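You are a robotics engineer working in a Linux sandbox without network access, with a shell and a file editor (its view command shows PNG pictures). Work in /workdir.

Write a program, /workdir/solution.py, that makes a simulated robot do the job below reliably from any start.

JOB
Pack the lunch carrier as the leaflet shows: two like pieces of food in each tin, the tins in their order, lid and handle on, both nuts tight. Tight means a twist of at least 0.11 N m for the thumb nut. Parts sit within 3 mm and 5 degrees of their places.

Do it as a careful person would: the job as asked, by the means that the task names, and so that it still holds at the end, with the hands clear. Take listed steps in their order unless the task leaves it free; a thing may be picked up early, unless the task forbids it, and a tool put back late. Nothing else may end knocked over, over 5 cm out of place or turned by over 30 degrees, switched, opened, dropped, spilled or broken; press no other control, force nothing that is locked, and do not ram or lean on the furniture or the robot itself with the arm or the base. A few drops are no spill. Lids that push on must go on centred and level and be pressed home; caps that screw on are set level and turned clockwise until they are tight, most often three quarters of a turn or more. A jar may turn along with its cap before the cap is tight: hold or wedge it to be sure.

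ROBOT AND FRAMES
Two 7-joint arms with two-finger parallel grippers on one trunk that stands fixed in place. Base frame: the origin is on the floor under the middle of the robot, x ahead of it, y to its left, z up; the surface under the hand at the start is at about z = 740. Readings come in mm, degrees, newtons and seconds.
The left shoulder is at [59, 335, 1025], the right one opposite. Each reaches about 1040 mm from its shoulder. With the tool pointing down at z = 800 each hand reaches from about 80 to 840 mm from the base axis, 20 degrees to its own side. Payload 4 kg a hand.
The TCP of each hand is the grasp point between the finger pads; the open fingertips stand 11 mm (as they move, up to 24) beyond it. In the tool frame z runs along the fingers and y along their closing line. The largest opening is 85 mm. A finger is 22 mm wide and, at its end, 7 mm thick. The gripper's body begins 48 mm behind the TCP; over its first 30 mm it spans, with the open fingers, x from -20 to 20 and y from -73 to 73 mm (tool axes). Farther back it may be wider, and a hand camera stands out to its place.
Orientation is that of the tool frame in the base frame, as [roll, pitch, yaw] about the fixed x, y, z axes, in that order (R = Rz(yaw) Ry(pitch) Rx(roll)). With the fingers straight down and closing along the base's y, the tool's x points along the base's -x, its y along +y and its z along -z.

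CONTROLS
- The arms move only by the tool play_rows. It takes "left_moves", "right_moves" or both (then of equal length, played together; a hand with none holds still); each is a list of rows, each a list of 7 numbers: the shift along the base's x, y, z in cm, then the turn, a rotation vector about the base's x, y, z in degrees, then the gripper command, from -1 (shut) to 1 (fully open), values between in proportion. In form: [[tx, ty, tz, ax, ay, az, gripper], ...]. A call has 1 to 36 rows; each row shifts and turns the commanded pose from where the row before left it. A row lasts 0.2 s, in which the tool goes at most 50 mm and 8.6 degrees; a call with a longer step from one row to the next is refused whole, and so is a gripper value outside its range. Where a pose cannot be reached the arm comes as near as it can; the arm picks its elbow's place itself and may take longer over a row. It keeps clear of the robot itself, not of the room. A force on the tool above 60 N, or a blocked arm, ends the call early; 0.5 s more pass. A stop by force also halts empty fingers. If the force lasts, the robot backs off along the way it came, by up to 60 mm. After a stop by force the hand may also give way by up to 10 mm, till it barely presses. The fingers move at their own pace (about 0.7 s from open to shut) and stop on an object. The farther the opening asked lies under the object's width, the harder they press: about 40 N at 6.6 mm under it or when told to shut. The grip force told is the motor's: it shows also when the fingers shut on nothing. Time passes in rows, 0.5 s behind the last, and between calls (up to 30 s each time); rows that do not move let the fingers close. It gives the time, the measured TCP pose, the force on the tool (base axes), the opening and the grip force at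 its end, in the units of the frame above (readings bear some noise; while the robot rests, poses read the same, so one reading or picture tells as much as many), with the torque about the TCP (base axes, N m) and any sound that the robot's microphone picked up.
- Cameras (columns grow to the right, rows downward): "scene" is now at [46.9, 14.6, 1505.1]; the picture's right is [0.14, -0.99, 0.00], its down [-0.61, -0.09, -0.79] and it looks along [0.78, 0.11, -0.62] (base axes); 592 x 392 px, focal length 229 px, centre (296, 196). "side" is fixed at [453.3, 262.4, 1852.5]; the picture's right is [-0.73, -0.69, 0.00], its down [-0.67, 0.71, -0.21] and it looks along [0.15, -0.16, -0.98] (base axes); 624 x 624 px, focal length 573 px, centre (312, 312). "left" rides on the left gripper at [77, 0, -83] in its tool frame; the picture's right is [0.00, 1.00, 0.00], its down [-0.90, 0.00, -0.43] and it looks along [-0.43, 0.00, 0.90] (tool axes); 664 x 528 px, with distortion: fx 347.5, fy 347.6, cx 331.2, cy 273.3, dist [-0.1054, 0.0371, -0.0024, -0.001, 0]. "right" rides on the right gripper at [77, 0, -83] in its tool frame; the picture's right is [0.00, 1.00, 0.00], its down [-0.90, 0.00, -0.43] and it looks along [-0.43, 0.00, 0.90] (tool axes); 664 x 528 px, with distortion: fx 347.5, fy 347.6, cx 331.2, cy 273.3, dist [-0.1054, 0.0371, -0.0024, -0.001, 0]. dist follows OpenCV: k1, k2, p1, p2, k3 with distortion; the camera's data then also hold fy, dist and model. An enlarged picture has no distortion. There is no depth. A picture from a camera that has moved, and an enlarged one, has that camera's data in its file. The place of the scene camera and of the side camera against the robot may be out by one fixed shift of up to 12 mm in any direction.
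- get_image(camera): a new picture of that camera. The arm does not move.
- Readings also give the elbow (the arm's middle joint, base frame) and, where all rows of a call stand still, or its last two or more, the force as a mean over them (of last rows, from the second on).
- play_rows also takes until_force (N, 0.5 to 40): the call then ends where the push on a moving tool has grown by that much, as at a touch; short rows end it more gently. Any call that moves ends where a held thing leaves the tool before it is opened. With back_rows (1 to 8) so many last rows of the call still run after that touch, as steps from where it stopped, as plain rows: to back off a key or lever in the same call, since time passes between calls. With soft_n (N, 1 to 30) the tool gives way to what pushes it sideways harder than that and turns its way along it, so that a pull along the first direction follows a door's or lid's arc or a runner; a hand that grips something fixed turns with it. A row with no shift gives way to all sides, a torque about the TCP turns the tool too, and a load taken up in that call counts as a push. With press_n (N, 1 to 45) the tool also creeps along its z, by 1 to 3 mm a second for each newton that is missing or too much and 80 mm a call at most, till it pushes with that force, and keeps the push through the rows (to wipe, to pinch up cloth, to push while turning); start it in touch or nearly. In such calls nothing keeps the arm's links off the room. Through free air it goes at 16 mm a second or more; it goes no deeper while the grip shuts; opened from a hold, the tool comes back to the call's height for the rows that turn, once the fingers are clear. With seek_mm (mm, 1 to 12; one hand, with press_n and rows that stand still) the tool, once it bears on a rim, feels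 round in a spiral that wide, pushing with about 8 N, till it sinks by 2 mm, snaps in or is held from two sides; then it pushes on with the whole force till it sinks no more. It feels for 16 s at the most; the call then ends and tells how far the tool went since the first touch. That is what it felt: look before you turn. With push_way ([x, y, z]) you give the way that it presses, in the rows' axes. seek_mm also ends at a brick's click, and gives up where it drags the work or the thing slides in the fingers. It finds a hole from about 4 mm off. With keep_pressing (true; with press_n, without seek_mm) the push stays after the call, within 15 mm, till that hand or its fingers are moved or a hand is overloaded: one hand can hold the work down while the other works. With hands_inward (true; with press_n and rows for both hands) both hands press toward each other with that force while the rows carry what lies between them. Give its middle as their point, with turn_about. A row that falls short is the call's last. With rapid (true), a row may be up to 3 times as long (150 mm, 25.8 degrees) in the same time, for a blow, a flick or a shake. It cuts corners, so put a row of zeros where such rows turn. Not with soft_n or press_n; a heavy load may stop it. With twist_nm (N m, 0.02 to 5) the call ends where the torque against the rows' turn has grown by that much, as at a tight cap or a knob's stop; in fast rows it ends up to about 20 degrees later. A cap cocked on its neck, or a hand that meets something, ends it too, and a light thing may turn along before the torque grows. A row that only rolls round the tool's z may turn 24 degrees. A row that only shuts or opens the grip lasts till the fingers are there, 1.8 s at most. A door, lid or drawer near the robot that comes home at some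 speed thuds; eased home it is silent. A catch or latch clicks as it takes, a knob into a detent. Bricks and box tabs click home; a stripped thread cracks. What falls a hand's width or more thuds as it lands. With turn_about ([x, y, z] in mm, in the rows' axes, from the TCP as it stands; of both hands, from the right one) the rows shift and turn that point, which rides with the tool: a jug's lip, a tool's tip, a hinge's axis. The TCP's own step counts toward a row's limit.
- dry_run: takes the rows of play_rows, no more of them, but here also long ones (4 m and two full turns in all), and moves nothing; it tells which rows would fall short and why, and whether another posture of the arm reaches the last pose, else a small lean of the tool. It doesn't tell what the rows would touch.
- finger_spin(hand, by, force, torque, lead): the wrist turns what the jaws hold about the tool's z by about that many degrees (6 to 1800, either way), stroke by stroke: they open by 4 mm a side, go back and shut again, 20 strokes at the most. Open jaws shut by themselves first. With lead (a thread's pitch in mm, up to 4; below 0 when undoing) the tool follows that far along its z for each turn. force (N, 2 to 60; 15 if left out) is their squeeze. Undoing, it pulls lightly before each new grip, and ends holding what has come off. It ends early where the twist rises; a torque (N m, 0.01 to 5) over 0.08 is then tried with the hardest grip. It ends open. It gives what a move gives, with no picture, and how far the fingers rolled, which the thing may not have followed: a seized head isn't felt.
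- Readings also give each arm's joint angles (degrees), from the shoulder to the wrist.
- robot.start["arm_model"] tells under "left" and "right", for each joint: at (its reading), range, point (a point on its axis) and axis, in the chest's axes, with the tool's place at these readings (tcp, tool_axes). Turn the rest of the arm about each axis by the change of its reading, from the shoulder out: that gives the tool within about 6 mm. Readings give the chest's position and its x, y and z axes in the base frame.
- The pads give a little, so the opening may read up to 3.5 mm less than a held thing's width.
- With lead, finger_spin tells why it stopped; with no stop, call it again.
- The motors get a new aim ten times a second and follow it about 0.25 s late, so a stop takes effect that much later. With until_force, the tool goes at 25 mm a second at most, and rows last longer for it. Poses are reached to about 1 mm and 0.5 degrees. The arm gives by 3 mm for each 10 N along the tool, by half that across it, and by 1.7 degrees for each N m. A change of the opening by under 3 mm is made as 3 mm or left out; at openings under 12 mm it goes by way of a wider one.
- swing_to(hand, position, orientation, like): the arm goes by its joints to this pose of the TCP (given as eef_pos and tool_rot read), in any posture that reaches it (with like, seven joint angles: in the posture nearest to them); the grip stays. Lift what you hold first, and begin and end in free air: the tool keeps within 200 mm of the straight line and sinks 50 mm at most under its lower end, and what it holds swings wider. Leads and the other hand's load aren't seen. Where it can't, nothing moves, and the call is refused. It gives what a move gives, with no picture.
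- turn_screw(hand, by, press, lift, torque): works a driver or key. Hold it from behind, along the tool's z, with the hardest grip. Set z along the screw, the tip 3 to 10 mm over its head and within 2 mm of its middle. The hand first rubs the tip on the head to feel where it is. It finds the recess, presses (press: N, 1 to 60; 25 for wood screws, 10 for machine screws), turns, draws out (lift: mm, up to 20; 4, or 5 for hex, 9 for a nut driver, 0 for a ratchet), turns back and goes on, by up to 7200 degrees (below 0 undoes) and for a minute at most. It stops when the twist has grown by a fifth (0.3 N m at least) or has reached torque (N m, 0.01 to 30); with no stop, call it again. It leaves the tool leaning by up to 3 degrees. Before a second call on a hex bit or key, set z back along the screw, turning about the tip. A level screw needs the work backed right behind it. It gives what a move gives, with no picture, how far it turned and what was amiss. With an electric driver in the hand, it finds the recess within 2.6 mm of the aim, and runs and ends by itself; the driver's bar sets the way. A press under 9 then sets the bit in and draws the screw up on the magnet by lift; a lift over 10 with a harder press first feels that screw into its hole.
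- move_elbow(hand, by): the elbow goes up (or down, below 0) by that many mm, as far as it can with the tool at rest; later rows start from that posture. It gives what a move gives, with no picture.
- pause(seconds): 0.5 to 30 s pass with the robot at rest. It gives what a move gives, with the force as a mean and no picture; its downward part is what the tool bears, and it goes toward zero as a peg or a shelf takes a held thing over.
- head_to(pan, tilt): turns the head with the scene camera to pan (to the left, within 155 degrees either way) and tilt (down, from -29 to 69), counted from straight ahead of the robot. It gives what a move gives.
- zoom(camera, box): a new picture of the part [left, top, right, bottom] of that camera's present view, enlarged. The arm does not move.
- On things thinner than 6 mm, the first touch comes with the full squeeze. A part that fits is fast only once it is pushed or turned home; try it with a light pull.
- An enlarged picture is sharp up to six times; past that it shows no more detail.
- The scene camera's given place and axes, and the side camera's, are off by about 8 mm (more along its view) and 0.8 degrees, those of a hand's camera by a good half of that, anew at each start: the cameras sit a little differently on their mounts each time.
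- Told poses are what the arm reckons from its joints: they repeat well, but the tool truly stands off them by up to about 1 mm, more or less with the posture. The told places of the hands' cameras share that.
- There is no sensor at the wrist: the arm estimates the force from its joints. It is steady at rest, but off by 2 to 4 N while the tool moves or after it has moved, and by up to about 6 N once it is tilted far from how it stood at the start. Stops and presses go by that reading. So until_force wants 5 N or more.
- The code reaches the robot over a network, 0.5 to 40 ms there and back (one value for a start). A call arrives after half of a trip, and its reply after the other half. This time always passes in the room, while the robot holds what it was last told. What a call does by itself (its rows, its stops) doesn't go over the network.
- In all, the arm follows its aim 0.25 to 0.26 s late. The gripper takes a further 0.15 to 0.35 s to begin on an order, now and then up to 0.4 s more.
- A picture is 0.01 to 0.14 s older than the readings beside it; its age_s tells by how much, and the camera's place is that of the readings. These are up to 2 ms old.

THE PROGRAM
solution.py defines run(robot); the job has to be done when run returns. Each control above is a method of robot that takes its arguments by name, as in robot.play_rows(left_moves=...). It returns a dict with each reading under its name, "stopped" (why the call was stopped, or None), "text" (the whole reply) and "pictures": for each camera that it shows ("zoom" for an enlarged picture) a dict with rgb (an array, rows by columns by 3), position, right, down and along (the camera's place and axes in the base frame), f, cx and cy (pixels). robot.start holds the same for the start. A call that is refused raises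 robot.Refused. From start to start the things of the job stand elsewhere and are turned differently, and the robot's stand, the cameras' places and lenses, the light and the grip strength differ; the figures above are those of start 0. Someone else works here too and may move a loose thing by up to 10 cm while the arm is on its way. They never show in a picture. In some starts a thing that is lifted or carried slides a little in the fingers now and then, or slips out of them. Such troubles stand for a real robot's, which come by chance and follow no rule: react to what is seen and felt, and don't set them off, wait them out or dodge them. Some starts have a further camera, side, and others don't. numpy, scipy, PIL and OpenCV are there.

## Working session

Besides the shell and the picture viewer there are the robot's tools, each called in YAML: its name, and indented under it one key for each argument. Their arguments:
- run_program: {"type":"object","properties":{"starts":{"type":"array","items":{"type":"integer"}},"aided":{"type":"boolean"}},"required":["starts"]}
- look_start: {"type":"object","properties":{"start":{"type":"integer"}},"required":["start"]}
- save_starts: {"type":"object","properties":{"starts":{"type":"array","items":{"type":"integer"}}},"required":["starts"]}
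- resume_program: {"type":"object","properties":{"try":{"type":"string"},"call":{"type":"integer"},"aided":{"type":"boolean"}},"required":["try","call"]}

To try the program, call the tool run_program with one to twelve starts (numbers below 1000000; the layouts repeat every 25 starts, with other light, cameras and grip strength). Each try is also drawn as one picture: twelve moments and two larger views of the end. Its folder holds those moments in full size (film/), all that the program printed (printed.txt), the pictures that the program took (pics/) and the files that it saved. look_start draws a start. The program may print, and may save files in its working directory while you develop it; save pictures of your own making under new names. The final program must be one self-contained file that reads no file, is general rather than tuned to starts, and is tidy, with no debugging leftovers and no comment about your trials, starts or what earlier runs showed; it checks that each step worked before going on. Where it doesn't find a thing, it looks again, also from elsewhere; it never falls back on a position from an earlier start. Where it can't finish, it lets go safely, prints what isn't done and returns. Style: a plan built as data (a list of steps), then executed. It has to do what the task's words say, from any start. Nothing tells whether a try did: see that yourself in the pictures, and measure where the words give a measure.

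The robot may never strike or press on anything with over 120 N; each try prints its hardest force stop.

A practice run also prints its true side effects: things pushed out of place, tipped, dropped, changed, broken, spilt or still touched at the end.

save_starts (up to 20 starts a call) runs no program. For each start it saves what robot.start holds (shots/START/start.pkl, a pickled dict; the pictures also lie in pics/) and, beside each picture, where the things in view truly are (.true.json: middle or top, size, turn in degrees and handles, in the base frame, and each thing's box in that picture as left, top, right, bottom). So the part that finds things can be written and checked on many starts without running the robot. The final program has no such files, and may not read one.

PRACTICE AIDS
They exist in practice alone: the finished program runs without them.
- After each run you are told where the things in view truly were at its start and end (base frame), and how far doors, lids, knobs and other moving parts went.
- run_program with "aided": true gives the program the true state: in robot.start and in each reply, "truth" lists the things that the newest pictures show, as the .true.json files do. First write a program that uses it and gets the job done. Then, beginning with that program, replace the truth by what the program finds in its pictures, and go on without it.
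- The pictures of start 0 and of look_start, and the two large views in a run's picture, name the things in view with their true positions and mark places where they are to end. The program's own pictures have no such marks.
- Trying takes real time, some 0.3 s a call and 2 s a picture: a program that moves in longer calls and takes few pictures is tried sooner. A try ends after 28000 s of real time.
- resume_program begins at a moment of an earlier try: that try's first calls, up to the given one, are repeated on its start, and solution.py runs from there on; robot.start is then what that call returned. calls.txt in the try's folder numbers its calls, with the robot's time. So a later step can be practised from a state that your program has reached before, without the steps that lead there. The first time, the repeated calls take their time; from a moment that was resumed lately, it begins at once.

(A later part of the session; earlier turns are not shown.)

run_program:
  starts: [50,51,52,53,54,55,56,57,58,59,60,61]
  aided: true

```text
start 50: the program ran to its end; ended at 1189 s after 894 calls; force stops 0; side effects: none; picture: runs/032_start50/film.png
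truly, at the start (base frame, mm): carrier frame middle [735.0, 100.0, 813.0], turned -90.0 degrees; green tin middle [587.0, 306.0, 760.0], turned -75.0 degrees; stuffed vine leaf middle [575.0, -245.0, 755.0], turned -10.0 degrees; stuffed vine leaf middle [645.0, -95.0, 755.0], turned 30.0 degrees; red tin middle [618.0, 531.0, 760.0], turned 19.0 degrees; kibbeh dome middle [575.0, -95.0, 757.0], turned -90.0 degrees; kibbeh dome middle [645.0, -170.0, 757.0], turned 70.0 degrees; yellow tin middle [836.0, 301.0, 760.0], turned -78.0 degrees; semolina biscuit middle [575.0, -170.0, 755.0], turned -50.0 degrees; semolina biscuit middle [645.0, -245.0, 755.0], turned 110.0 degrees; carrier lid middle [827.0, -78.0, 754.0], turned 79.0 degrees; carrier handle middle [854.0, -225.0, 771.0], turned -28.0 degrees; thumb nut middle [706.0, 338.0, 748.0], turned -123.0 degrees; thumb nut middle [619.0, 68.0, 748.0], turned -17.0 degrees; blue platter middle [610.0, -170.0, 746.0], turned -90.0 degrees
truly, at the end (base frame, mm): carrier frame middle [613.0, 95.0, 813.0], turned -112.0 degrees; green tin middle [615.0, 94.0, 767.0], turned -112.0 degrees; stuffed vine leaf middle [642.0, 84.0, 762.0], turned -76.0 degrees; stuffed vine leaf middle [589.0, 104.0, 762.0], turned -21.0 degrees; red tin middle [614.0, 96.0, 807.0], turned -111.0 degrees; kibbeh dome middle [587.0, 107.0, 804.0], turned -66.0 degrees; kibbeh dome middle [640.0, 85.0, 804.0], turned 78.0 degrees; yellow tin middle [614.0, 94.0, 847.0], turned -112.0 degrees; semolina biscuit middle [588.0, 105.0, 842.0], turned -42.0 degrees; semolina biscuit middle [641.0, 82.0, 842.0], turned 116.0 degrees; carrier lid middle [615.0, 94.0, 875.0], turned 103.0 degrees; carrier handle middle [614.0, 95.0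, 902.0], turned 69.0 degrees; thumb nut middle [586.0, 25.0, 883.0], turned -100.0 degrees; thumb nut middle [641.0, 164.0, 883.0], turned -121.0 degrees; blue platter middle [610.0, -170.0, 746.0], turned -90.0 degrees
draw the carrier near: the carrier does not come along
The lunch carrier is packed.

start 51: the program ran to its end; ended at 1274 s after 922 calls; force stops 0; side effects: none; picture: runs/032_start51/film.png
truly, at the start (base frame, mm): carrier frame middle [721.0, 180.0, 813.0], turned -61.0 degrees; green tin middle [574.0, 401.0, 760.0], turned -85.0 degrees; stuffed vine leaf middle [555.0, -178.0, 755.0], turned -12.0 degrees; stuffed vine leaf middle [629.0, -30.0, 755.0], turned 28.0 degrees; red tin middle [690.0, 658.0, 760.0], turned -162.0 degrees; kibbeh dome middle [560.0, -28.0, 757.0], turned -92.0 degrees; kibbeh dome middle [627.0, -105.0, 757.0], turned 68.0 degrees; yellow tin middle [747.0, 434.0, 760.0], turned -108.0 degrees; semolina biscuit middle [557.0, -103.0, 755.0], turned -52.0 degrees; semolina biscuit middle [625.0, -180.0, 755.0], turned 108.0 degrees; carrier lid middle [849.0, -28.0, 754.0], turned -88.0 degrees; carrier handle middle [848.0, -189.0, 771.0], turned -164.0 degrees; thumb nut middle [576.0, 101.0, 748.0], turned -66.0 degrees; thumb nut middle [556.0, 171.0, 748.0], turned 121.0 degrees; blue platter middle [592.0, -104.0, 746.0], turned -92.0 degrees
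truly, at the end (base frame, mm): carrier frame middle [584.0, 165.0, 813.0], turned -107.0 degrees; green tin middle [583.0, 164.0, 767.0], turned 73.0 degrees; stuffed vine leaf middle [612.0, 155.0, 762.0], turned 1.0 degrees; stuffed vine leaf middle [555.0, 173.0, 762.0], turned 56.0 degrees; red tin middle [584.0, 164.0, 807.0], turned 73.0 degrees; kibbeh dome middle [556.0, 173.0, 804.0], turned -63.0 degrees; kibbeh dome middle [610.0, 156.0, 804.0], turned 85.0 degrees; yellow tin middle [584.0, 165.0, 847.0], turned -107.0 degrees; semolina biscuit middle [558.0, 174.0, 842.0], turned -25.0 degrees; semolina biscuit middle [613.0, 157.0, 842.0], turned 135.0 degrees; carrier lid middle [585.0, 166.0, 875.0], turned -61.0 degrees; carrier handle middle [584.0, 165.0, 902.0], turned -107.0 degrees; thumb nut middle [606.0, 236.0, 883.0], turned -159.0 degrees; thumb nut middle [562.0, 93.0, 883.0], turned 146.0 degrees; blue platter middle [592.0, -104.0, 746.0], turned -92.0 degrees
draw the carrier near: the carrier does not come along
pack the handle: the right arm stopped in row 4 (right hand): the held thing left the tool; the commanded pose is now the measured one
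pack the handle: the right arm stopped in row 2 (right hand): the held thing left the tool; the commanded pose is now the measured one
The lunch carrier is packed.

start 52: the program ran to its end; ended at 1392 s after 993 calls; force stops 0; side effects: none; picture: runs/032_start52/film.png
truly, at the start (base frame, mm): carrier frame middle [661.0, 85.0, 813.0], turned -94.0 degrees; green tin middle [562.0, 278.0, 760.0], turned -92.0 degrees; stuffed vine leaf middle [509.0, -240.0, 755.0], turned -22.0 degrees; stuffed vine leaf middle [609.0, -108.0, 755.0], turned 18.0 degrees; red tin middle [741.0, 512.0, 760.0], turned -111.0 degrees; kibbeh dome middle [541.0, -94.0, 757.0], turned -102.0 degrees; kibbeh dome middle [593.0, -182.0, 757.0], turned 58.0 degrees; yellow tin middle [771.0, 290.0, 760.0], turned -110.0 degrees; semolina biscuit middle [525.0, -167.0, 755.0], turned -62.0 degrees; semolina biscuit middle [577.0, -255.0, 755.0], turned 98.0 degrees; carrier lid middle [760.0, -94.0, 754.0], turned -104.0 degrees; carrier handle middle [775.0, -271.0, 771.0], turned -10.0 degrees; thumb nut middle [553.0, 64.0, 748.0], turned -42.0 degrees; thumb nut middle [519.0, 126.0, 748.0], turned 8.0 degrees; blue platter middle [559.0, -174.0, 746.0], turned -102.0 degrees
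truly, at the end (base frame, mm): carrier frame middle [608.0, 91.0, 813.0], turned -114.0 degrees; green tin middle [607.0, 92.0, 767.0], turned -114.0 degrees; stuffed vine leaf middle [634.0, 80.0, 762.0], turned -76.0 degrees; stuffed vine leaf middle [580.0, 104.0, 762.0], turned -21.0 degrees; red tin middle [608.0, 91.0, 807.0], turned -114.0 degrees; kibbeh dome middle [583.0, 104.0, 804.0], turned -82.0 degrees; kibbeh dome middle [635.0, 80.0, 804.0], turned 77.0 degrees; yellow tin middle [608.0, 92.0, 847.0], turned 66.0 degrees; semolina biscuit middle [582.0, 104.0, 842.0], turned -41.0 degrees; semolina biscuit middle [633.0, 80.0, 842.0], turned 40.0 degrees; carrier lid middle [607.0, 93.0, 875.0], turned -83.0 degrees; carrier handle middle [609.0, 92.0, 902.0], turned 66.0 degrees; thumb nut middle [638.0, 160.0, 883.0], turned -72.0 degrees; thumb nut middle [578.0, 23.0, 883.0], turned 33.0 degrees; blue platter middle [559.0, -174.0, 746.0], turned -102.0 degrees
draw the carrier near: the fingers did not close on the nut
tighten both nuts: the nut is not where it was
tighten both nuts: the nut is not where it was
tighten both nuts: the nut is not where it was
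tighten both nuts: the nut is not where it was
tighten both nuts: the nut is not where it was
tighten both nuts: the nut is not where it was
tighten both nuts: the nut is not where it was
tighten both nuts: the nut is not where it was
Not done: tighten both nuts; take the hands away

start 53: the program ran to its end; ended at 1246 s after 929 calls; force stops 0; side effects: none; picture: runs/032_start53/film.png
truly, at the start (base frame, mm): carrier frame middle [779.0, 191.0, 813.0], turned -168.0 degrees; green tin middle [580.0, 438.0, 760.0], turned -86.0 degrees; stuffed vine leaf middle [608.0, -140.0, 755.0], turned 1.0 degrees; stuffed vine leaf middle [649.0, 20.0, 755.0], turned 41.0 degrees; red tin middle [709.0, 641.0, 760.0], turned 149.0 degrees; kibbeh dome middle [581.0, 7.0, 757.0], turned -79.0 degrees; kibbeh dome middle [663.0, -54.0, 757.0], turned 81.0 degrees; yellow tin middle [788.0, 422.0, 760.0], turned -88.0 degrees; semolina biscuit middle [594.0, -67.0, 755.0], turned -39.0 degrees; semolina biscuit middle [677.0, -128.0, 755.0], turned 121.0 degrees; carrier lid middle [841.0, 2.0, 754.0], turned -145.0 degrees; carrier handle middle [625.0, -253.0, 771.0], turned 169.0 degrees; thumb nut middle [619.0, 134.0, 748.0], turned 92.0 degrees; thumb nut middle [595.0, 263.0, 748.0], turned -7.0 degrees; blue platter middle [629.0, -60.0, 746.0], turned -79.0 degrees
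truly, at the end (base frame, mm): carrier frame middle [596.0, 201.0, 813.0], turned -109.0 degrees; green tin middle [595.0, 202.0, 767.0], turned -109.0 degrees; stuffed vine leaf middle [622.0, 193.0, 762.0], turned -4.0 degrees; stuffed vine leaf middle [568.0, 211.0, 762.0], turned 48.0 degrees; red tin middle [596.0, 201.0, 807.0], turned -109.0 degrees; kibbeh dome middle [568.0, 211.0, 804.0], turned -66.0 degrees; kibbeh dome middle [623.0, 191.0, 804.0], turned 88.0 degrees; yellow tin middle [597.0, 200.0, 847.0], turned -110.0 degrees; semolina biscuit middle [569.0, 210.0, 842.0], turned -29.0 degrees; semolina biscuit middle [624.0, 191.0, 842.0], turned 133.0 degrees; carrier lid middle [597.0, 200.0, 875.0], turned -135.0 degrees; carrier handle middle [596.0, 201.0, 902.0], turned -109.0 degrees; thumb nut middle [621.0, 271.0, 883.0], turned 83.0 degrees; thumb nut middle [571.0, 130.0, 883.0], turned -13.0 degrees
pack the nut: the left arm stopped in row 7 (left hand): the held thing left the tool; the commanded pose is now the measured one
tighten both nuts: the nut is not where it was
The lunch carrier is packed.

start 54: the program ran to its end; ended at 1257 s after 917 calls; force stops 0; side effects: none; picture: runs/032_start54/film.png
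truly, at the start (base frame, mm): carrier frame middle [697.0, 290.0, 813.0], turned 109.0 degrees; green tin middle [530.0, 391.0, 760.0], turned 92.0 degrees; stuffed vine leaf middle [510.0, -95.0, 755.0], turned -14.0 degrees; stuffed vine leaf middle [589.0, 50.0, 755.0], turned 26.0 degrees; red tin middle [639.0, 697.0, 760.0], turned -154.0 degrees; kibbeh dome middle [519.0, 55.0, 757.0], turned -94.0 degrees; kibbeh dome middle [584.0, -25.0, 757.0], turned 66.0 degrees; yellow tin middle [712.0, 499.0, 760.0], turned -174.0 degrees; semolina biscuit middle [514.0, -20.0, 755.0], turned -54.0 degrees; semolina biscuit middle [580.0, -99.0, 755.0], turned 106.0 degrees; carrier lid middle [786.0, 40.0, 754.0], turned -98.0 degrees; carrier handle middle [727.0, -173.0, 771.0], turned -135.0 degrees; thumb nut middle [557.0, 179.0, 748.0], turned -47.0 degrees; thumb nut middle [836.0, 186.0, 748.0], turned 142.0 degrees; blue platter middle [549.0, -22.0, 746.0], turned -94.0 degrees
truly, at the end (base frame, mm): carrier frame middle [537.0, 250.0, 813.0], turned 82.0 degrees; green tin middle [536.0, 250.0, 767.0], turned -98.0 degrees; stuffed vine leaf middle [566.0, 245.0, 762.0], turned 22.0 degrees; stuffed vine leaf middle [508.0, 254.0, 762.0], turned 63.0 degrees; red tin middle [538.0, 249.0, 807.0], turned 81.0 degrees; kibbeh dome middle [509.0, 253.0, 804.0], turned -57.0 degrees; kibbeh dome middle [566.0, 245.0, 804.0], turned 88.0 degrees; yellow tin middle [538.0, 250.0, 847.0], turned 82.0 degrees; semolina biscuit middle [509.0, 254.0, 842.0], turned -17.0 degrees; semolina biscuit middle [566.0, 246.0, 842.0], turned 69.0 degrees; carrier lid middle [538.0, 249.0, 875.0], turned -92.0 degrees; carrier handle middle [537.0, 249.0, 902.0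], turned -99.0 degrees; thumb nut middle [548.0, 324.0, 883.0], turned -164.0 degrees; thumb nut middle [526.0, 175.0, 883.0], turned 176.0 degrees
draw the carrier near: the carrier does not come along
The lunch carrier is packed.

start 55: the program ran to its end; ended at 1269 s after 932 calls; force stops 0; side effects: none; picture: runs/032_start55/film.png
truly, at the start (base frame, mm): carrier frame middle [734.0, 169.0, 813.0], turned -8.0 degrees; green tin middle [600.0, 350.0, 760.0], turned -87.0 degrees; stuffed vine leaf middle [569.0, -179.0, 755.0], turned -4.0 degrees; stuffed vine leaf middle [624.0, -23.0, 755.0], turned 36.0 degrees; red tin middle [694.0, 558.0, 760.0], turned 95.0 degrees; kibbeh dome middle [554.0, -30.0, 757.0], turned -84.0 degrees; kibbeh dome middle [632.0, -97.0, 757.0], turned 76.0 degrees; yellow tin middle [775.0, 353.0, 760.0], turned -80.0 degrees; semolina biscuit middle [562.0, -104.0, 755.0], turned -44.0 degrees; semolina biscuit middle [639.0, -172.0, 755.0], turned 116.0 degrees; carrier lid middle [783.0, -51.0, 754.0], turned 165.0 degrees; carrier handle middle [639.0, -301.0, 771.0], turned 9.0 degrees; thumb nut middle [577.0, 521.0, 748.0], turned -162.0 degrees; thumb nut middle [738.0, -161.0, 748.0], turned -42.0 degrees; blue platter middle [597.0, -101.0, 746.0], turned -84.0 degrees
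truly, at the end (base frame, mm): carrier frame middle [596.0, 165.0, 813.0], turned 71.0 degrees; green tin middle [594.0, 165.0, 767.0], turned 71.0 degrees; stuffed vine leaf middle [568.0, 175.0, 762.0], turned 7.0 degrees; stuffed vine leaf middle [623.0, 156.0, 762.0], turned 47.0 degrees; red tin middle [597.0, 165.0, 807.0], turned 71.0 degrees; kibbeh dome middle [624.0, 156.0, 804.0], turned -73.0 degrees; kibbeh dome middle [568.0, 175.0, 804.0], turned 91.0 degrees; yellow tin middle [596.0, 164.0, 847.0], turned 71.0 degrees; semolina biscuit middle [623.0, 155.0, 842.0], turned -33.0 degrees; semolina biscuit middle [569.0, 171.0, 842.0], turned 45.0 degrees; carrier lid middle [595.0, 165.0, 875.0], turned -169.0 degrees; carrier handle middle [597.0, 164.0, 902.0], turned 71.0 degrees; thumb nut middle [620.0, 236.0, 883.0], turned 68.0 degrees; thumb nut middle [571.0, 94.0, 883.0], turned -35.0 degrees; blue platter middle [597.0, -101.0, 746.0], turned -84.0 degrees
The lunch carrier is packed.

start 56: the program ran to its end; ended at 1700 s after 1202 calls; force stops 0; side effects: none; picture: runs/032_start56/film.png
truly, at the start (base frame, mm): carrier frame middle [717.0, 183.0, 813.0], turned 157.0 degrees; green tin middle [621.0, 417.0, 760.0], turned -77.0 degrees; stuffed vine leaf middle [575.0, -145.0, 755.0], turned -10.0 degrees; stuffed vine leaf middle [645.0, 5.0, 755.0], turned 30.0 degrees; red tin middle [686.0, 676.0, 760.0], turned -135.0 degrees; kibbeh dome middle [575.0, 5.0, 757.0], turned -90.0 degrees; kibbeh dome middle [645.0, -70.0, 757.0], turned 70.0 degrees; yellow tin middle [788.0, 417.0, 760.0], turned -83.0 degrees; semolina biscuit middle [575.0, -70.0, 755.0], turned -50.0 degrees; semolina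 biscuit middle [645.0, -145.0, 755.0], turned 110.0 degrees; carrier lid middle [816.0, -12.0, 754.0], turned -100.0 degrees; carrier handle middle [860.0, -161.0, 771.0], turned -144.0 degrees; thumb nut middle [536.0, 155.0, 748.0], turned -39.0 degrees; thumb nut middle [566.0, 99.0, 748.0], turned 45.0 degrees; blue platter middle [610.0, -70.0, 746.0], turned -90.0 degrees
truly, at the end (base frame, mm): carrier frame middle [595.0, 187.0, 813.0], turned 74.0 degrees; green tin middle [594.0, 187.0, 767.0], turned 74.0 degrees; stuffed vine leaf middle [623.0, 179.0, 762.0], turned 4.0 degrees; stuffed vine leaf middle [567.0, 196.0, 762.0], turned -31.0 degrees; red tin middle [595.0, 187.0, 807.0], turned 73.0 degrees; kibbeh dome middle [568.0, 195.0, 804.0], turned -77.0 degrees; kibbeh dome middle [623.0, 178.0, 804.0], turned 87.0 degrees; yellow tin middle [596.0, 187.0, 847.0], turned -106.0 degrees; semolina biscuit middle [569.0, 195.0, 842.0], turned -37.0 degrees; semolina biscuit middle [624.0, 179.0, 842.0], turned 137.0 degrees; carrier lid middle [597.0, 188.0, 875.0], turned -86.0 degrees; carrier handle middle [597.0, 187.0, 902.0], turned -106.0 degrees; thumb nut middle [617.0, 259.0, 883.0], turned -131.0 degrees; thumb nut middle [574.0, 115.0, 883.0], turned 57.0 degrees; blue platter middle [610.0, -70.0, 746.0], turned -90.0 degrees
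tighten both nuts: the nuts do not come tight
The lunch carrier is packed.

start 57: the program ran to its end; ended at 1183 s after 903 calls; force stops 0; side effects: lc food0b broken; picture: runs/032_start57/film.png
truly, at the start (base frame, mm): carrier frame middle [626.0, 124.0, 813.0], turned -178.0 degrees; green tin middle [559.0, 377.0, 760.0], turned 2.0 degrees; stuffed vine leaf middle [502.0, -238.0, 755.0], turned -16.0 degrees; stuffed vine leaf middle [588.0, -96.0, 755.0], turned 24.0 degrees; red tin middle [750.0, 505.0, 760.0], turned -89.0 degrees; kibbeh dome middle [518.0, -89.0, 757.0], turned -96.0 degrees; kibbeh dome middle [580.0, -171.0, 757.0], turned 64.0 degrees; yellow tin middle [735.0, 294.0, 760.0], turned -94.0 degrees; semolina biscuit middle [510.0, -163.0, 755.0], turned -56.0 degrees; semolina biscuit middle [571.0, -245.0, 755.0], turned 104.0 degrees; carrier lid middle [726.0, -34.0, 754.0], turned -171.0 degrees; carrier handle middle [780.0, -308.0, 771.0], turned 50.0 degrees; thumb nut middle [494.0, 49.0, 748.0], turned -84.0 degrees; thumb nut middle [797.0, 135.0, 748.0], turned 59.0 degrees; blue platter middle [545.0, -167.0, 746.0], turned -96.0 degrees
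truly, at the end (base frame, mm): carrier frame middle [605.0, 106.0, 813.0], turned -113.0 degrees; green tin middle [605.0, 106.0, 767.0], turned 68.0 degrees; stuffed vine leaf middle [632.0, 94.0, 762.0], turned 7.0 degrees; stuffed vine leaf middle [578.0, 116.0, 762.0], turned -29.0 degrees; red tin middle [605.0, 106.0, 807.0], turned -113.0 degrees; kibbeh dome middle [577.0, 117.0, 804.0], turned -74.0 degrees; kibbeh dome middle [631.0, 94.0, 804.0], turned 78.0 degrees; yellow tin middle [606.0, 106.0, 847.0], turned 67.0 degrees; semolina biscuit middle [580.0, 118.0, 842.0], turned -34.0 degrees; semolina biscuit middle [633.0, 94.0, 842.0], turned 126.0 degrees; carrier lid middle [607.0, 105.0, 875.0], turned -164.0 degrees; carrier handle middle [606.0, 106.0, 902.0], turned 67.0 degrees; thumb nut middle [576.0, 37.0, 883.0], turned -39.0 degrees; thumb nut middle [635.0, 175.0, 883.0], turned -68.0 degrees; blue platter middle [545.0, -167.0, 746.0], turned -96.0 degrees
pack the kibbeh: the kibbeh does not sit right
The lunch carrier is packed.

start 58: the program ran to its end; ended at 1241 s after 945 calls; force stops 0; side effects: none; picture: runs/032_start58/film.png
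truly, at the start (base frame, mm): carrier frame middle [673.0, 164.0, 813.0], turned -89.0 degrees; green tin middle [530.0, 364.0, 760.0], turned -95.0 degrees; stuffed vine leaf middle [533.0, -149.0, 755.0], turned -10.0 degrees; stuffed vine leaf middle [603.0, 0.0, 755.0], turned 30.0 degrees; red tin middle [618.0, 594.0, 760.0], turned -130.0 degrees; kibbeh dome middle [533.0, 1.0, 757.0], turned -90.0 degrees; kibbeh dome middle [603.0, -75.0, 757.0], turned 70.0 degrees; yellow tin middle [730.0, 370.0, 760.0], turned -95.0 degrees; semolina biscuit middle [533.0, -74.0, 755.0], turned -50.0 degrees; semolina biscuit middle [603.0, -150.0, 755.0], turned 110.0 degrees; carrier lid middle [760.0, -43.0, 754.0], turned -81.0 degrees; carrier handle middle [646.0, -315.0, 771.0], turned -22.0 degrees; thumb nut middle [550.0, 203.0, 748.0], turned 38.0 degrees; thumb nut middle [784.0, 157.0, 748.0], turned 97.0 degrees; blue platter middle [568.0, -74.0, 746.0], turned -90.0 degrees
truly, at the end (base frame, mm): carrier frame middle [547.0, 186.0, 813.0], turned -108.0 degrees; green tin middle [546.0, 187.0, 767.0], turned 72.0 degrees; stuffed vine leaf middle [574.0, 177.0, 762.0], turned 1.0 degrees; stuffed vine leaf middle [520.0, 195.0, 762.0], turned 43.0 degrees; red tin middle [547.0, 187.0, 807.0], turned -108.0 degrees; kibbeh dome middle [519.0, 196.0, 804.0], turned -63.0 degrees; kibbeh dome middle [575.0, 178.0, 804.0], turned 81.0 degrees; yellow tin middle [547.0, 187.0, 847.0], turned -108.0 degrees; semolina biscuit middle [521.0, 196.0, 842.0], turned -39.0 degrees; semolina biscuit middle [575.0, 177.0, 842.0], turned 124.0 degrees; carrier lid middle [549.0, 187.0, 875.0], turned -61.0 degrees; carrier handle middle [548.0, 187.0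, 902.0], turned 72.0 degrees; thumb nut middle [571.0, 258.0, 883.0], turned -63.0 degrees; thumb nut middle [524.0, 115.0, 883.0], turned 126.0 degrees; blue platter middle [568.0, -74.0, 746.0], turned -90.0 degrees
draw the carrier near: the carrier does not come along
pack the lid: the left arm stopped in row 7 (left hand): the held thing left the tool; the commanded pose is now the measured one
pack the nut: the left arm stopped in row 5 (left hand): the held thing left the tool; the commanded pose is now the measured one
The lunch carrier is packed.

start 59: the program ran to its end; ended at 553 s after 407 calls; force stops 0; side effects: none; picture: runs/032_start59/film.png
truly, at the start (base frame, mm): carrier frame middle [683.0, 192.0, 813.0], turned -87.0 degrees; green tin middle [504.0, 419.0, 760.0], turned 89.0 degrees; stuffed vine leaf middle [519.0, -152.0, 755.0], turned -6.0 degrees; stuffed vine leaf middle [578.0, 3.0, 755.0], turned 34.0 degrees; red tin middle [688.0, 624.0, 760.0], turned 128.0 degrees; kibbeh dome middle [508.0, -2.0, 757.0], turned -86.0 degrees; kibbeh dome middle [583.0, -72.0, 757.0], turned 74.0 degrees; yellow tin middle [693.0, 411.0, 760.0], turned -89.0 degrees; semolina biscuit middle [513.0, -77.0, 755.0], turned -46.0 degrees; semolina biscuit middle [588.0, -147.0, 755.0], turned 114.0 degrees; carrier lid middle [773.0, -6.0, 754.0], turned -41.0 degrees; carrier handle middle [813.0, -185.0, 771.0], turned -167.0 degrees; thumb nut middle [821.0, 240.0, 748.0], turned -16.0 degrees; thumb nut middle [521.0, 197.0, 748.0], turned -43.0 degrees; blue platter middle [548.0, -74.0, 746.0], turned -86.0 degrees
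truly, at the end (base frame, mm): carrier frame middle [527.0, 198.0, 813.0], turned -105.0 degrees; green tin middle [526.0, 198.0, 767.0], turned -105.0 degrees; stuffed vine leaf middle [555.0, 190.0, 762.0], turned 10.0 degrees; stuffed vine leaf middle [498.0, 205.0, 762.0], turned 49.0 degrees; red tin middle [529.0, 197.0, 807.0], turned 75.0 degrees; kibbeh dome middle [501.0, 202.0, 804.0], turned -71.0 degrees; kibbeh dome middle [557.0, 189.0, 804.0], turned 89.0 degrees; yellow tin middle [528.0, 198.0, 847.0], turned -105.0 degrees; semolina biscuit middle [500.0, 204.0, 842.0], turned -30.0 degrees; semolina biscuit middle [556.0, 190.0, 842.0], turned 129.0 degrees; carrier lid middle [527.0, 198.0, 875.0], turned -26.0 degrees; carrier handle middle [526.0, 197.0, 902.0], turned -105.0 degrees; thumb nut middle [821.0, 240.0, 748.0], turned -16.0 degrees; thumb nut middle [703.0, -170.0, 748.0], turned -7.0 degrees; blue platter middle [548.0, -74.0, 746.0], turned -86.0 degrees
pack the nut: the nut cannot be brought to its place
pack the nut: the nut cannot be brought to its place
pack the nut: the nut cannot be brought to its place
pack the nut: the nut cannot be brought to its place
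pack the nut: the nut cannot be brought to its place
pack the nut: the nut cannot be brought to its place
pack the nut: the nut cannot be brought to its place
pack the nut: the nut cannot be brought to its place
Not done: pack the nut; run the first nut down; pack the nut; run the second nut down; tighten both nuts; take the hands away

start 60: the program ran to its end; ended at 1252 s after 912 calls; force stops 0; side effects: none; picture: runs/032_start60/film.png
truly, at the start (base frame, mm): carrier frame middle [752.0, 165.0, 813.0], turned -3.0 degrees; green tin middle [547.0, 360.0, 760.0], turned -84.0 degrees; stuffed vine leaf middle [506.0, -146.0, 755.0], turned -21.0 degrees; stuffed vine leaf middle [604.0, -12.0, 755.0], turned 19.0 degrees; red tin middle [753.0, 555.0, 760.0], turned 98.0 degrees; kibbeh dome middle [535.0, 1.0, 757.0], turned -101.0 degrees; kibbeh dome middle [589.0, -86.0, 757.0], turned 59.0 degrees; yellow tin middle [797.0, 347.0, 760.0], turned -87.0 degrees; semolina biscuit middle [521.0, -72.0, 755.0], turned -61.0 degrees; semolina biscuit middle [575.0, -159.0, 755.0], turned 99.0 degrees; carrier lid middle [749.0, -66.0, 754.0], turned -95.0 degrees; carrier handle middle [750.0, -301.0, 771.0], turned 79.0 degrees; thumb nut middle [467.0, 148.0, 748.0], turned 64.0 degrees; thumb nut middle [698.0, 300.0, 748.0], turned 3.0 degrees; blue platter middle [555.0, -79.0, 746.0], turned -101.0 degrees
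truly, at the end (base frame, mm): carrier frame middle [536.0, 200.0, 813.0], turned 73.0 degrees; green tin middle [535.0, 201.0, 767.0], turned 73.0 degrees; stuffed vine leaf middle [508.0, 208.0, 762.0], turned 7.0 degrees; stuffed vine leaf middle [563.0, 192.0, 762.0], turned 46.0 degrees; red tin middle [536.0, 200.0, 807.0], turned 73.0 degrees; kibbeh dome middle [563.0, 191.0, 804.0], turned -73.0 degrees; kibbeh dome middle [509.0, 209.0, 804.0], turned 86.0 degrees; yellow tin middle [537.0, 199.0, 847.0], turned 73.0 degrees; semolina biscuit middle [565.0, 191.0, 842.0], turned -33.0 degrees; semolina biscuit middle [510.0, 208.0, 842.0], turned 127.0 degrees; carrier lid middle [538.0, 199.0, 875.0], turned -67.0 degrees; carrier handle middle [537.0, 200.0, 902.0], turned 73.0 degrees; thumb nut middle [514.0, 129.0, 883.0], turned 142.0 degrees; thumb nut middle [558.0, 272.0, 883.0], turned -92.0 degrees; blue platter middle [555.0, -79.0, 746.0], turned -101.0 degrees
The lunch carrier is packed.

start 61: the program ran to its end; ended at 5250 s after 3400 calls; force stops 0; side effects: none; picture: runs/032_start61/film.png
truly, at the start (base frame, mm): carrier frame middle [712.0, 98.0, 813.0], turned 79.0 degrees; green tin middle [566.0, 296.0, 760.0], turned -87.0 degrees; stuffed vine leaf middle [517.0, -271.0, 755.0], turned -8.0 degrees; stuffed vine leaf middle [582.0, -119.0, 755.0], turned 32.0 degrees; red tin middle [716.0, 503.0, 760.0], turned 71.0 degrees; kibbeh dome middle [513.0, -121.0, 757.0], turned -88.0 degrees; kibbeh dome middle [585.0, -194.0, 757.0], turned 72.0 degrees; yellow tin middle [779.0, 300.0, 760.0], turned -90.0 degrees; semolina biscuit middle [515.0, -196.0, 755.0], turned -48.0 degrees;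 semolina biscuit middle [587.0, -269.0, 755.0], turned 112.0 degrees; carrier lid middle [728.0, -139.0, 754.0], turned -91.0 degrees; carrier handle middle [745.0, -286.0, 771.0], turned -28.0 degrees; thumb nut middle [602.0, 142.0, 748.0], turned -153.0 degrees; thumb nut middle [468.0, 157.0, 748.0], turned -78.0 degrees; blue platter middle [550.0, -195.0, 746.0], turned -88.0 degrees
truly, at the end (base frame, mm): carrier frame middle [625.0, 73.0, 813.0], turned 48.0 degrees; green tin middle [624.0, 72.0, 767.0], turned -132.0 degrees; stuffed vine leaf middle [645.0, 54.0, 762.0], turned -18.0 degrees; stuffed vine leaf middle [604.0, 91.0, 762.0], turned -51.0 degrees; red tin middle [626.0, 72.0, 807.0], turned 48.0 degrees; kibbeh dome middle [604.0, 90.0, 804.0], turned -101.0 degrees; kibbeh dome middle [645.0, 51.0, 804.0], turned 63.0 degrees; yellow tin middle [625.0, 74.0, 847.0], turned -132.0 degrees; semolina biscuit middle [604.0, 91.0, 842.0], turned -61.0 degrees; semolina biscuit middle [644.0, 52.0, 842.0], turned 99.0 degrees; carrier lid middle [626.0, 74.0, 875.0], turned -88.0 degrees; carrier handle middle [625.0, 72.0, 902.0], turned 48.0 degrees; thumb nut middle [675.0, 129.0, 883.0], turned 166.0 degrees; thumb nut middle [575.0, 17.0, 883.0], turned -65.0 degrees; blue platter middle [550.0, -195.0, 746.0], turned -88.0 degrees
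pack the handle: the handle does not go in
tighten both nuts: the nuts do not come tight
tighten both nuts: the nuts do not come tight
tighten both nuts: the nuts do not come tight
tighten both nuts: the nuts do not come tight
tighten both nuts: the nuts do not come tight
tighten both nuts: the nuts do not come tight
tighten both nuts: the nuts do not come tight
tighten both nuts: the nuts do not come tight
Not done: tighten both nuts; take the hands away
```

```bash
cd /workdir; cat dev/lg.sh; grep -n -E "^(==|!!)" runs/032_start57/log.txt | head -12; awk '/== pack the vine leaf/{c++} c==2' runs/032_start57/log.txt | awk '/== pack the red/{exit} {print}' | cut -c1-215
```

```text
#!/bin/bash
# lg.sh run from-pattern [lines]
sed -n "/$2/,\$p" /workdir/runs/$1/log.txt | grep -v '^     follow.*| err \[ *-\?[0-2]\.[0-9]* *-\?[0-2]\.[0-9]* *-\?[0-3]\.' | sed -E 's/\["?.?stopped in row ([0-9]+) \([a-z]+ hand\): (the force on the tool changed|the held thing left)[^]]*\]/STOP\1 \2/; s/\{.until_force.: ([0-9]+)\}/uf\1/; s/ Tz [-0-9.]+//; s/ j7 [-0-9.]+//; s/ +/ /g; s/-0\.([] ])/0\1/g; s/ 0\. / 0 /g' | cut -c1-170 | head -${3:-40}
1:== find the parts #0 t0.0 cpu0
17:== pack the green tin #25 t38.7 cpu13
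53:== draw the carrier near #50 t84.9 cpu14
77:== pack the vine leaf #65 t114.1 cpu15
126:== pack the vine leaf #99 t154.8 cpu16
164:== pack the red tin #124 t186.1 cpu17
219:== pack the kibbeh #158 t231.1 cpu19
257:== pack the kibbeh #183 t263.4 cpu20
299:!! pack the kibbeh: the kibbeh does not sit right
302:== pack the kibbeh #214 t302.6 cpu22
336:== pack the yellow tin #238 t331.0 cpu23
375:== pack the biscuit #264 t368.6 cpu25
== pack the vine leaf #99 t154.8 cpu16
  #100 l 156.1 n2 [ 588.   110.6 1000.9] [180.   -0.2 -23.5] [-0.5  1.  -0.7] Tz -0.01 g 50.0 0.0 j7 -9.2  
  #101 l 159.4 n13 [ 485.5 -218.4  998.9] [-179.9   -6.   -44.8] [0.  0.4 0.3] Tz 0.0 g 56.0 0.1 j7 -12.8  
     follow <lambd v1 q0.90 [ 501.5 -238.4  744. ] y0.0 t0.0 d[-0.8  0.  -0. ][0. 0. 0.] | err [-0.5 -0.4 -0.5] yaw 16.0 ttilt 0
     follow <lambd v1 q0.95 [517.7 -89.5 744. ] y0.0 t0.0 d[-0.3  0.4 -0. ][-0. -0.  0.] | err [-0.3 -0.5  0.5] yaw -84.0 ttilt 0
     follow <lambd v1 q0.88 [ 509.6 -163.8  744. ] y0.0 t0.0 d[ 0.2 -0.2 -0. ][-0.  0.  0.] | err [-0.4 -0.8  0. ] yaw 56.0 ttilt 0
     follow <lambd v1 q0.96 [ 579.  -171.6  744. ] y0.0 t0.0 d[-0.2  0.7 -0. ][-0. -0.  0.] | err [-1.  -0.6  0.5] yaw -64.0 ttilt 0
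     follow <lambd v1 q0.91 [ 571.4 -245.7  744. ] y0.0 t0.0 d[ 0.2  0.1 -0. ][ 0. -0.  0.] | err [ 0.4 -0.7  0. ] yaw 76.0 ttilt 0
  #103 l 162.2 n11 [ 499.8 -237.2  815. ] [-179.9   -6.   -44.8] [ 0.2  0.5 -1.3] Tz -0.1 g 56.0 0.1 j7 -17.5  
     approach <lambd v1 q0.77 [ 501.6 -237.9  744. ] y135.0 t0.0 d[ 0.3 -0.3  0. ][ 0. -0. -0.] | err [-0.4  0.1 -0.5] yaw -29.0 ttilt 0
     approach <lambd v2 q0.83 [ 501.6 -238.1  744. ] y135.0 t0.0 d[-0.1  0.1  0. ][ 0. -0. -0.] | err [-0.4 -0.1 -0.5] yaw -29.0 ttilt 0
  #105 l 163.3 n2 [ 500.1 -236.4  777.7] [179.6  -5.8 -45.3] [ 1.4  0.6 -0.3] Tz -0.04 g 56.0 0.1 j7 -17.3  
  #106 l 165.3 n9 [ 500.6 -236.8  764.8] [180.   -6.1 -45.3] [-0.2  0.7  0.7] Tz -0.01 g 56.0 0.0 j7 -17.7 {'until_force': 5} ["stopped in row 7 (left hand): the force on the tool changed by as much as was asked; th
  #107 l 166.2 n2 [ 499.4 -235.9  768. ] [-180.    -6.1  -44.8] [ 0.8  0.4 -1.1] Tz 0.01 g 56.0 0.0 j7 -18.4  
  #108 l 167.7 n2 [ 499.4 -235.9  768.2] [-180.    -6.1  -44.8] [ 0.9  0.6 -0.6] Tz 0.03 g 40.2 0.7 j7 -18.4  
  #109 l 168.4 n1 [ 499.4 -235.9  768.2] [-180.    -6.1  -44.8] [ 0.9  0.6 -0.5] Tz 0.02 g 40.2 1.0 j7 -18.4  
  #110 l 169.1 n1 [ 499.4 -235.9  768.2] [-180.    -6.1  -44.8] [ 0.9  0.5 -0.4] Tz 0.02 g 40.2 0.7 j7 -18.4  
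  #111 l 169.8 n1 [ 499.4 -235.9  768.2] [-180.    -6.1  -44.8] [ 1.   0.6 -0.4] Tz 0.02 g 40.2 0.7 j7 -18.4  
  #112 l 171.2 n4 [ 499.7 -235.6  792.8] [-180.    -6.1  -44.8] [-0.5  0.1  0.1] Tz -0.01 g 40.2 0.6 j7 -17.9  
     look <lambd v1 q0.85 [ 501.9 -237.8  768.3] y135.0 t0.2 d[-0.  -0.  -0.3][ 0. -0. -0.] | err [-0.1  0.2 -1.2] yaw -29.0 ttilt 0
     look <lambd v1 q0.85 [ 501.9 -237.8  768.3] y135.0 t0.2 d[-0.  -0.  -0.4][ 0. -0. -0.] | err [-0.1  0.2 -1.2] yaw -29.0 ttilt 0
  #114 l 175.2 n17 [630.1  92.1 929.2] [-179.1   -0.9  -23.1] [0.2 0.6 0.2] Tz 0.1 g 40.2 1.0 j7 -10.4  
     look <lambd v1 q0.72 [631.   92.  904.5] y156.9 t5.2 d[-0.   0.  -0.3][-0. -0.  0.] | err [-0.1 -0.5 -0.5] yaw -28.1 ttilt 5
     look <lambd v1 q0.82 [630.9  92.1 904.8] y156.9 t5.2 d[-0. -0. -1.][ 0. -0. -0.] | err [-0.2 -0.4 -0.2] yaw -28.1 ttilt 5
     follow shape v1 q0.74 [605.2 103.5 740.2] y65.7 t0.0 d[ 0.1 -0.1  0.4][ 0.  0. -1.] | err [ 0.2 -0.5  0.2] yaw -0.3 ttilt 0
     follow <lambd v1 q0.95 [517.9 -90.  744. ] y0.0 t0.0 d[-1.3 -0.6 -0. ][ 0. -0.  0.] | err [-0.1 -1.   0.5] yaw -84.0 ttilt 0
  #116 l 177.7 n9 [630.1  91.7 820. ] [-178.9   -1.1  -23.9] [-0.7  0.9 -0.5] Tz -0.07 g 40.2 1.1 j7 -12.8  
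     look <lambd v1 q0.73 [631.1  91.7 795.8] y156.1 t5.0 d[0.  0.  0.2][-0.  0.  0.] | err [-0.2  0.1 -0.2] yaw -28.9 ttilt 5
     look <lambd v1 q0.73 [631.   91.7 795.8] y156.1 t5.0 d[0.  0.  0.2][-0.  0.  0.] | err [-0.2  0.1 -0.2] yaw -28.9 ttilt 5
     aim shape v2 q0.73 [605.1 103.5 740. ] y66.3 t0.0 d[ 0.   0.1 -0.2][-0.   0.   0.6] | err [ 0.1 -0.5 -0. ] yaw 0.3 ttilt 0
     aim shape v2 q0.73 [605.1 103.5 740. ] y66.3 t0.0 d[-0.  0. -0.][-0.  0.  0.] | err [ 0.1 -0.5 -0. ] yaw 0.3 ttilt 0
  #118 l 178.8 n2 [630.4  92.4 812.9] [-179.    -1.2  -23.4] [0.4 0.6 0.7] Tz -0.06 g 40.2 0.7 j7 -13.3  
  #119 l 181.1 n9 [630.9  91.8 777.8] [-179.    -1.2  -23.4] [-1.2  1.1 -0.5] Tz 0.0 g 40.2 1.0 j7 -13.9 {'until_force': 6} 
  #120 l 182.4 n2 [630.9  91.8 777.8] [-179.    -1.2  -23.4] [-1.2  1.1 -0.2] Tz -0.01 g 50.0 0.1 j7 -13.9  
  #121 l 183.5 n3 [630.6  91.4 822.6] [-179.    -1.2  -23.4] [ 0.   0.4 -0.4] Tz 0.03 g 50.0 0.0 j7 -12.8  
  #123 l 186.1 n10 [635.8  86.7 961.2] [-179.    -1.3  -23.5] [1.4 1.2 0.3] Tz -0.01 g 50.0 0.0 j7 -9.7  
     inspect <lambd v2 q0.70 [631.4  91.3 751. ] y156.5 t0.0 d[ 0.3  0.7 -0. ][-0.  0. -0.] | err [-0.6 -0.7 -0.5] yaw -29.5 ttilt 0
     inspect shape v2 q0.75 [605.1 103.7 739.9] y66.4 t0.0 d[ 0.1  0.1 -0.1][-0.   0.   0.1] | err [ 0.1 -0.3 -0.1] yaw 0.4 ttilt 0
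```

```bash
cd /workdir && dev/lg.sh 032_start57 "== pack the vine leaf #65" 46 | grep -v "follow"; grep -n "on the" runs/032_start57/printed.txt | head -3; ls runs/032_start57 | head -20
```

```text
== pack the vine leaf #65 t114.1 cpu15
 #66 l 117.4 n10 [ 586.9 -69.5 1000.3] [179.8 0.3 29.9] [0.5 1.5 0.3] g 56.0 0.0 
 #68 l 120.2 n11 [587.5 -97.7 813.9] [-179.9 -0.4 30. ] [0.4 0.8 0.9] g 56.0 0.2 
 approach <lambd v1 q0.78 [587.4 -97.1 744. ] y-150.0 t0.0 d[-0.5 -0.4 0 ][0 0 0.] | err [-0.6 -1.1 -0.5] yaw 6.0 ttilt 0
 approach <lambd v2 q0.85 [587.2 -97.4 744. ] y-150.0 t0.0 d[ 0.3 0.2 0 ][0 0 0] | err [-0.8 -1.4 -0.5] yaw 6.0 ttilt 0
 #70 l 121.1 n2 [586.6 -97.3 776.9] [-179.9 0 30. ] [ 0 0.8 -0.2] g 56.0 0.0 
 #71 l 123.3 n9 [587.9 -97.3 763.9] [-180. 0 30.] [0.5 1.6 0.4] g 56.0 0.1 uf5 STOP8 the force on the tool changed
 #72 l 124.2 n2 [586.8 -97.4 767.6] [-179.9 0 30. ] [ 0.4 0.2 -1.3] g 56.0 0.1 
 #73 l 126.3 n2 [586.8 -97.4 767.2] [-179.9 0 30. ] [ 0.2 0.6 -0.3] g 39.9 0.1 STOP2 the held thing left
 #74 l 127.0 n1 [586.8 -97.4 767.3] [-180. 0 30.] [ 0.3 0.5 -0.5] g 40.2 0.4 
 #75 l 127.7 n1 [586.8 -97.4 767.3] [-180. 0 30.] [ 0.2 0.5 -0.4] g 40.2 0.1 
 #76 l 128.4 n1 [586.8 -97.4 767.3] [-180. 0 30.] [ 0.2 0.5 -0.4] g 40.2 0.4 
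 #77 l 130.0 n2 [586.8 -97.4 767.3] [-180. 0 30.] [ 0.2 0.5 -0.5] g 56.0 0.0 
 #78 l 131.9 n2 [586.6 -97.4 766.8] [-180. 0 30.] [0.3 0 0. ] g 38.5 0.1 STOP2 the held thing left
 #79 l 132.6 n1 [586.6 -97.4 766.9] [-180. 0 30.] [0.4 0 0.1] g 38.8 0.3 
 #80 l 133.3 n1 [586.6 -97.4 766.9] [-180. 0 30.] [0.4 0 0.2] g 38.8 0.6 
 #81 l 134.0 n1 [586.6 -97.4 766.9] [-180. 0 30.] [ 0.4 -0.1 0.2] g 38.8 0.6 
 #82 l 135.3 n2 [586.6 -97.4 766.9] [-180. 0 30.] [0.2 0 0. ] g 56.7 0.1 
 #83 l 136.6 n2 [586.6 -97.4 767. ] [-180. 0 30.] [0.1 0.1 0.3] g 38.1 0.8 
 #84 l 137.3 n1 [586.6 -97.4 767. ] [-180. 0 30.] [0.2 0.1 0.3] g 38.1 1.1 
 #85 l 138.0 n1 [586.6 -97.4 767. ] [-180. 0 30.] [0.2 0.2 0.3] g 38.1 0.8 
 #86 l 138.8 n1 [586.6 -97.4 767. ] [-180. 0 30.] [0.2 0.1 0.3] g 38.1 0.7 
 #87 l 140.1 n4 [586.9 -97.8 791.4] [-180. 0 30.] [ 0.5 0.9 -0.8] g 38.1 0.3 
 look <lambd v1 q0.71 [587.4 -97.6 767.9] y-150.0 t0.2 d[0 0 -0.5][0 0 0.] | err [-0.6 -0.6 -0.1] yaw 6.0 ttilt 0
 look <lambd v1 q0.74 [587.4 -97.6 767.5] y-150.0 t0.2 d[0 0 0.1][0 0 0.] | err [-0.6 -0.6 -0.5] yaw 6.0 ttilt 0
 #89 l 144.1 n17 [578.3 114.8 928.2] [-179.9 -0.2 -23.5] [-0.3 1.2 -0.7] g 38.1 0.5 
 look <lambd v1 q0.84 [578.8 114.5 904.8] y156.6 t0.3 d[0 0 -0.4][0 0 0.] | err [-0.2 0.6 -0.2] yaw 6.6 ttilt 0
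 look <lambd v1 q0.86 [578.9 114.5 904.6] y156.6 t0.3 d[0. 0 0.4][0 0 0.] | err [-0.2 0.5 -0.4] yaw 6.6 ttilt 0
 #91 l 146.6 n9 [578.3 114.9 817.7] [179.8 0.3 -23.5] [-0.8 1.2 0.2] g 38.1 1.0 
 look <lambd v1 q0.63 [578.6 114.6 793.9] y156.6 t0.4 d[0 0 -0.8][0 0 0.] | err [-0.3 -0.4 -0.1] yaw 6.6 ttilt 0
 look <lambd v1 q0.63 [578.6 114.6 793.6] y156.6 t0.4 d[0 0 -0.1][0 0 0.] | err [-0.3 -0.4 -0.4] yaw 6.6 ttilt 0
 aim shape v2 q0.76 [605.1 103.6 740. ] y66.6 t0.0 d[ 0.2 -0.1 -0.1][0 0 0] | err [ 0.1 -0.4 0 ] yaw 0.6 ttilt 0
 aim shape v2 q0.76 [605.1 103.6 740. ] y66.6 t0.0 d[ 0 0 0][0 0 0.] | err [ 0.1 -0.4 0 ] yaw 0.6 ttilt 0
 #93 l 147.8 n2 [578.1 115.6 811. ] [-179.9 -0.1 -23.5] [-0.4 0.5 0.4] g 38.1 0.5 
 #94 l 150.1 n9 [577.7 115.6 775.4] [-179.9 -0.1 -23.5] [-0.6 -0.2 -1. ] g 38.1 0.6 uf6 
 #95 l 151.2 n2 [577.7 115.4 776.1] [-179.9 -0.1 -23.5] [-1. 0.4 -1.5] g 50.0 0.1 
 #96 l 152.3 n3 [577.3 115.7 821. ] [-179.9 -0.1 -23.5] [ 0.2 1.7 -1.4] g 50.0 0.1 
 #98 l 154.8 n10 [588.2 110.9 961.1] [-179.9 -0.1 -23.5] [-0.9 1.3 -1.1] g 50.0 0.0 
 inspect <lambd v2 q0.61 [580.4 115.7 751. ] y156.5 t0.0 d[-0.4 0.4 0 ][0. 0 0.] | err [ 1.4 0.7 -0.5] yaw 6.5 ttilt 0
 inspect shape v2 q0.76 [605.1 103.4 739.7] y66.7 t0.0 d[-0.1 -0.1 -0.2][0 0 0.1] | err [ 0.1 -0.6 -0.3] yaw 0.7 ttilt 0
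== pack the vine leaf #99 t154.8 cpu16
 #100 l 156.1 n2 [ 588. 110.6 1000.9] [180. -0.2 -23.5] [-0.5 1. -0.7] g 50.0 0.0 
 #101 l 159.4 n13 [ 485.5 -218.4 998.9] [-179.9 -6. -44.8] [0. 0.4 0.3] g 56.0 0.1 
 #103 l 162.2 n11 [ 499.8 -237.2 815. ] [-179.9 -6. -44.8] [ 0.2 0.5 -1.3] g 56.0 0.1 
 approach <lambd v1 q0.77 [ 501.6 -237.9 744. ] y135.0 t0.0 d[ 0.3 -0.3 0 ][ 0 0 0] | err [-0.4 0.1 -0.5] yaw -29.0 ttilt 0
 approach <lambd v2 q0.83 [ 501.6 -238.1 744. ] y135.0 t0.0 d[-0.1 0.1 0 ][ 0 0 0] | err [-0.4 -0.1 -0.5] yaw -29.0 ttilt 0
calls.txt
film
film.png
log.txt
pics
printed.txt
replies.pkl
solution.py
```

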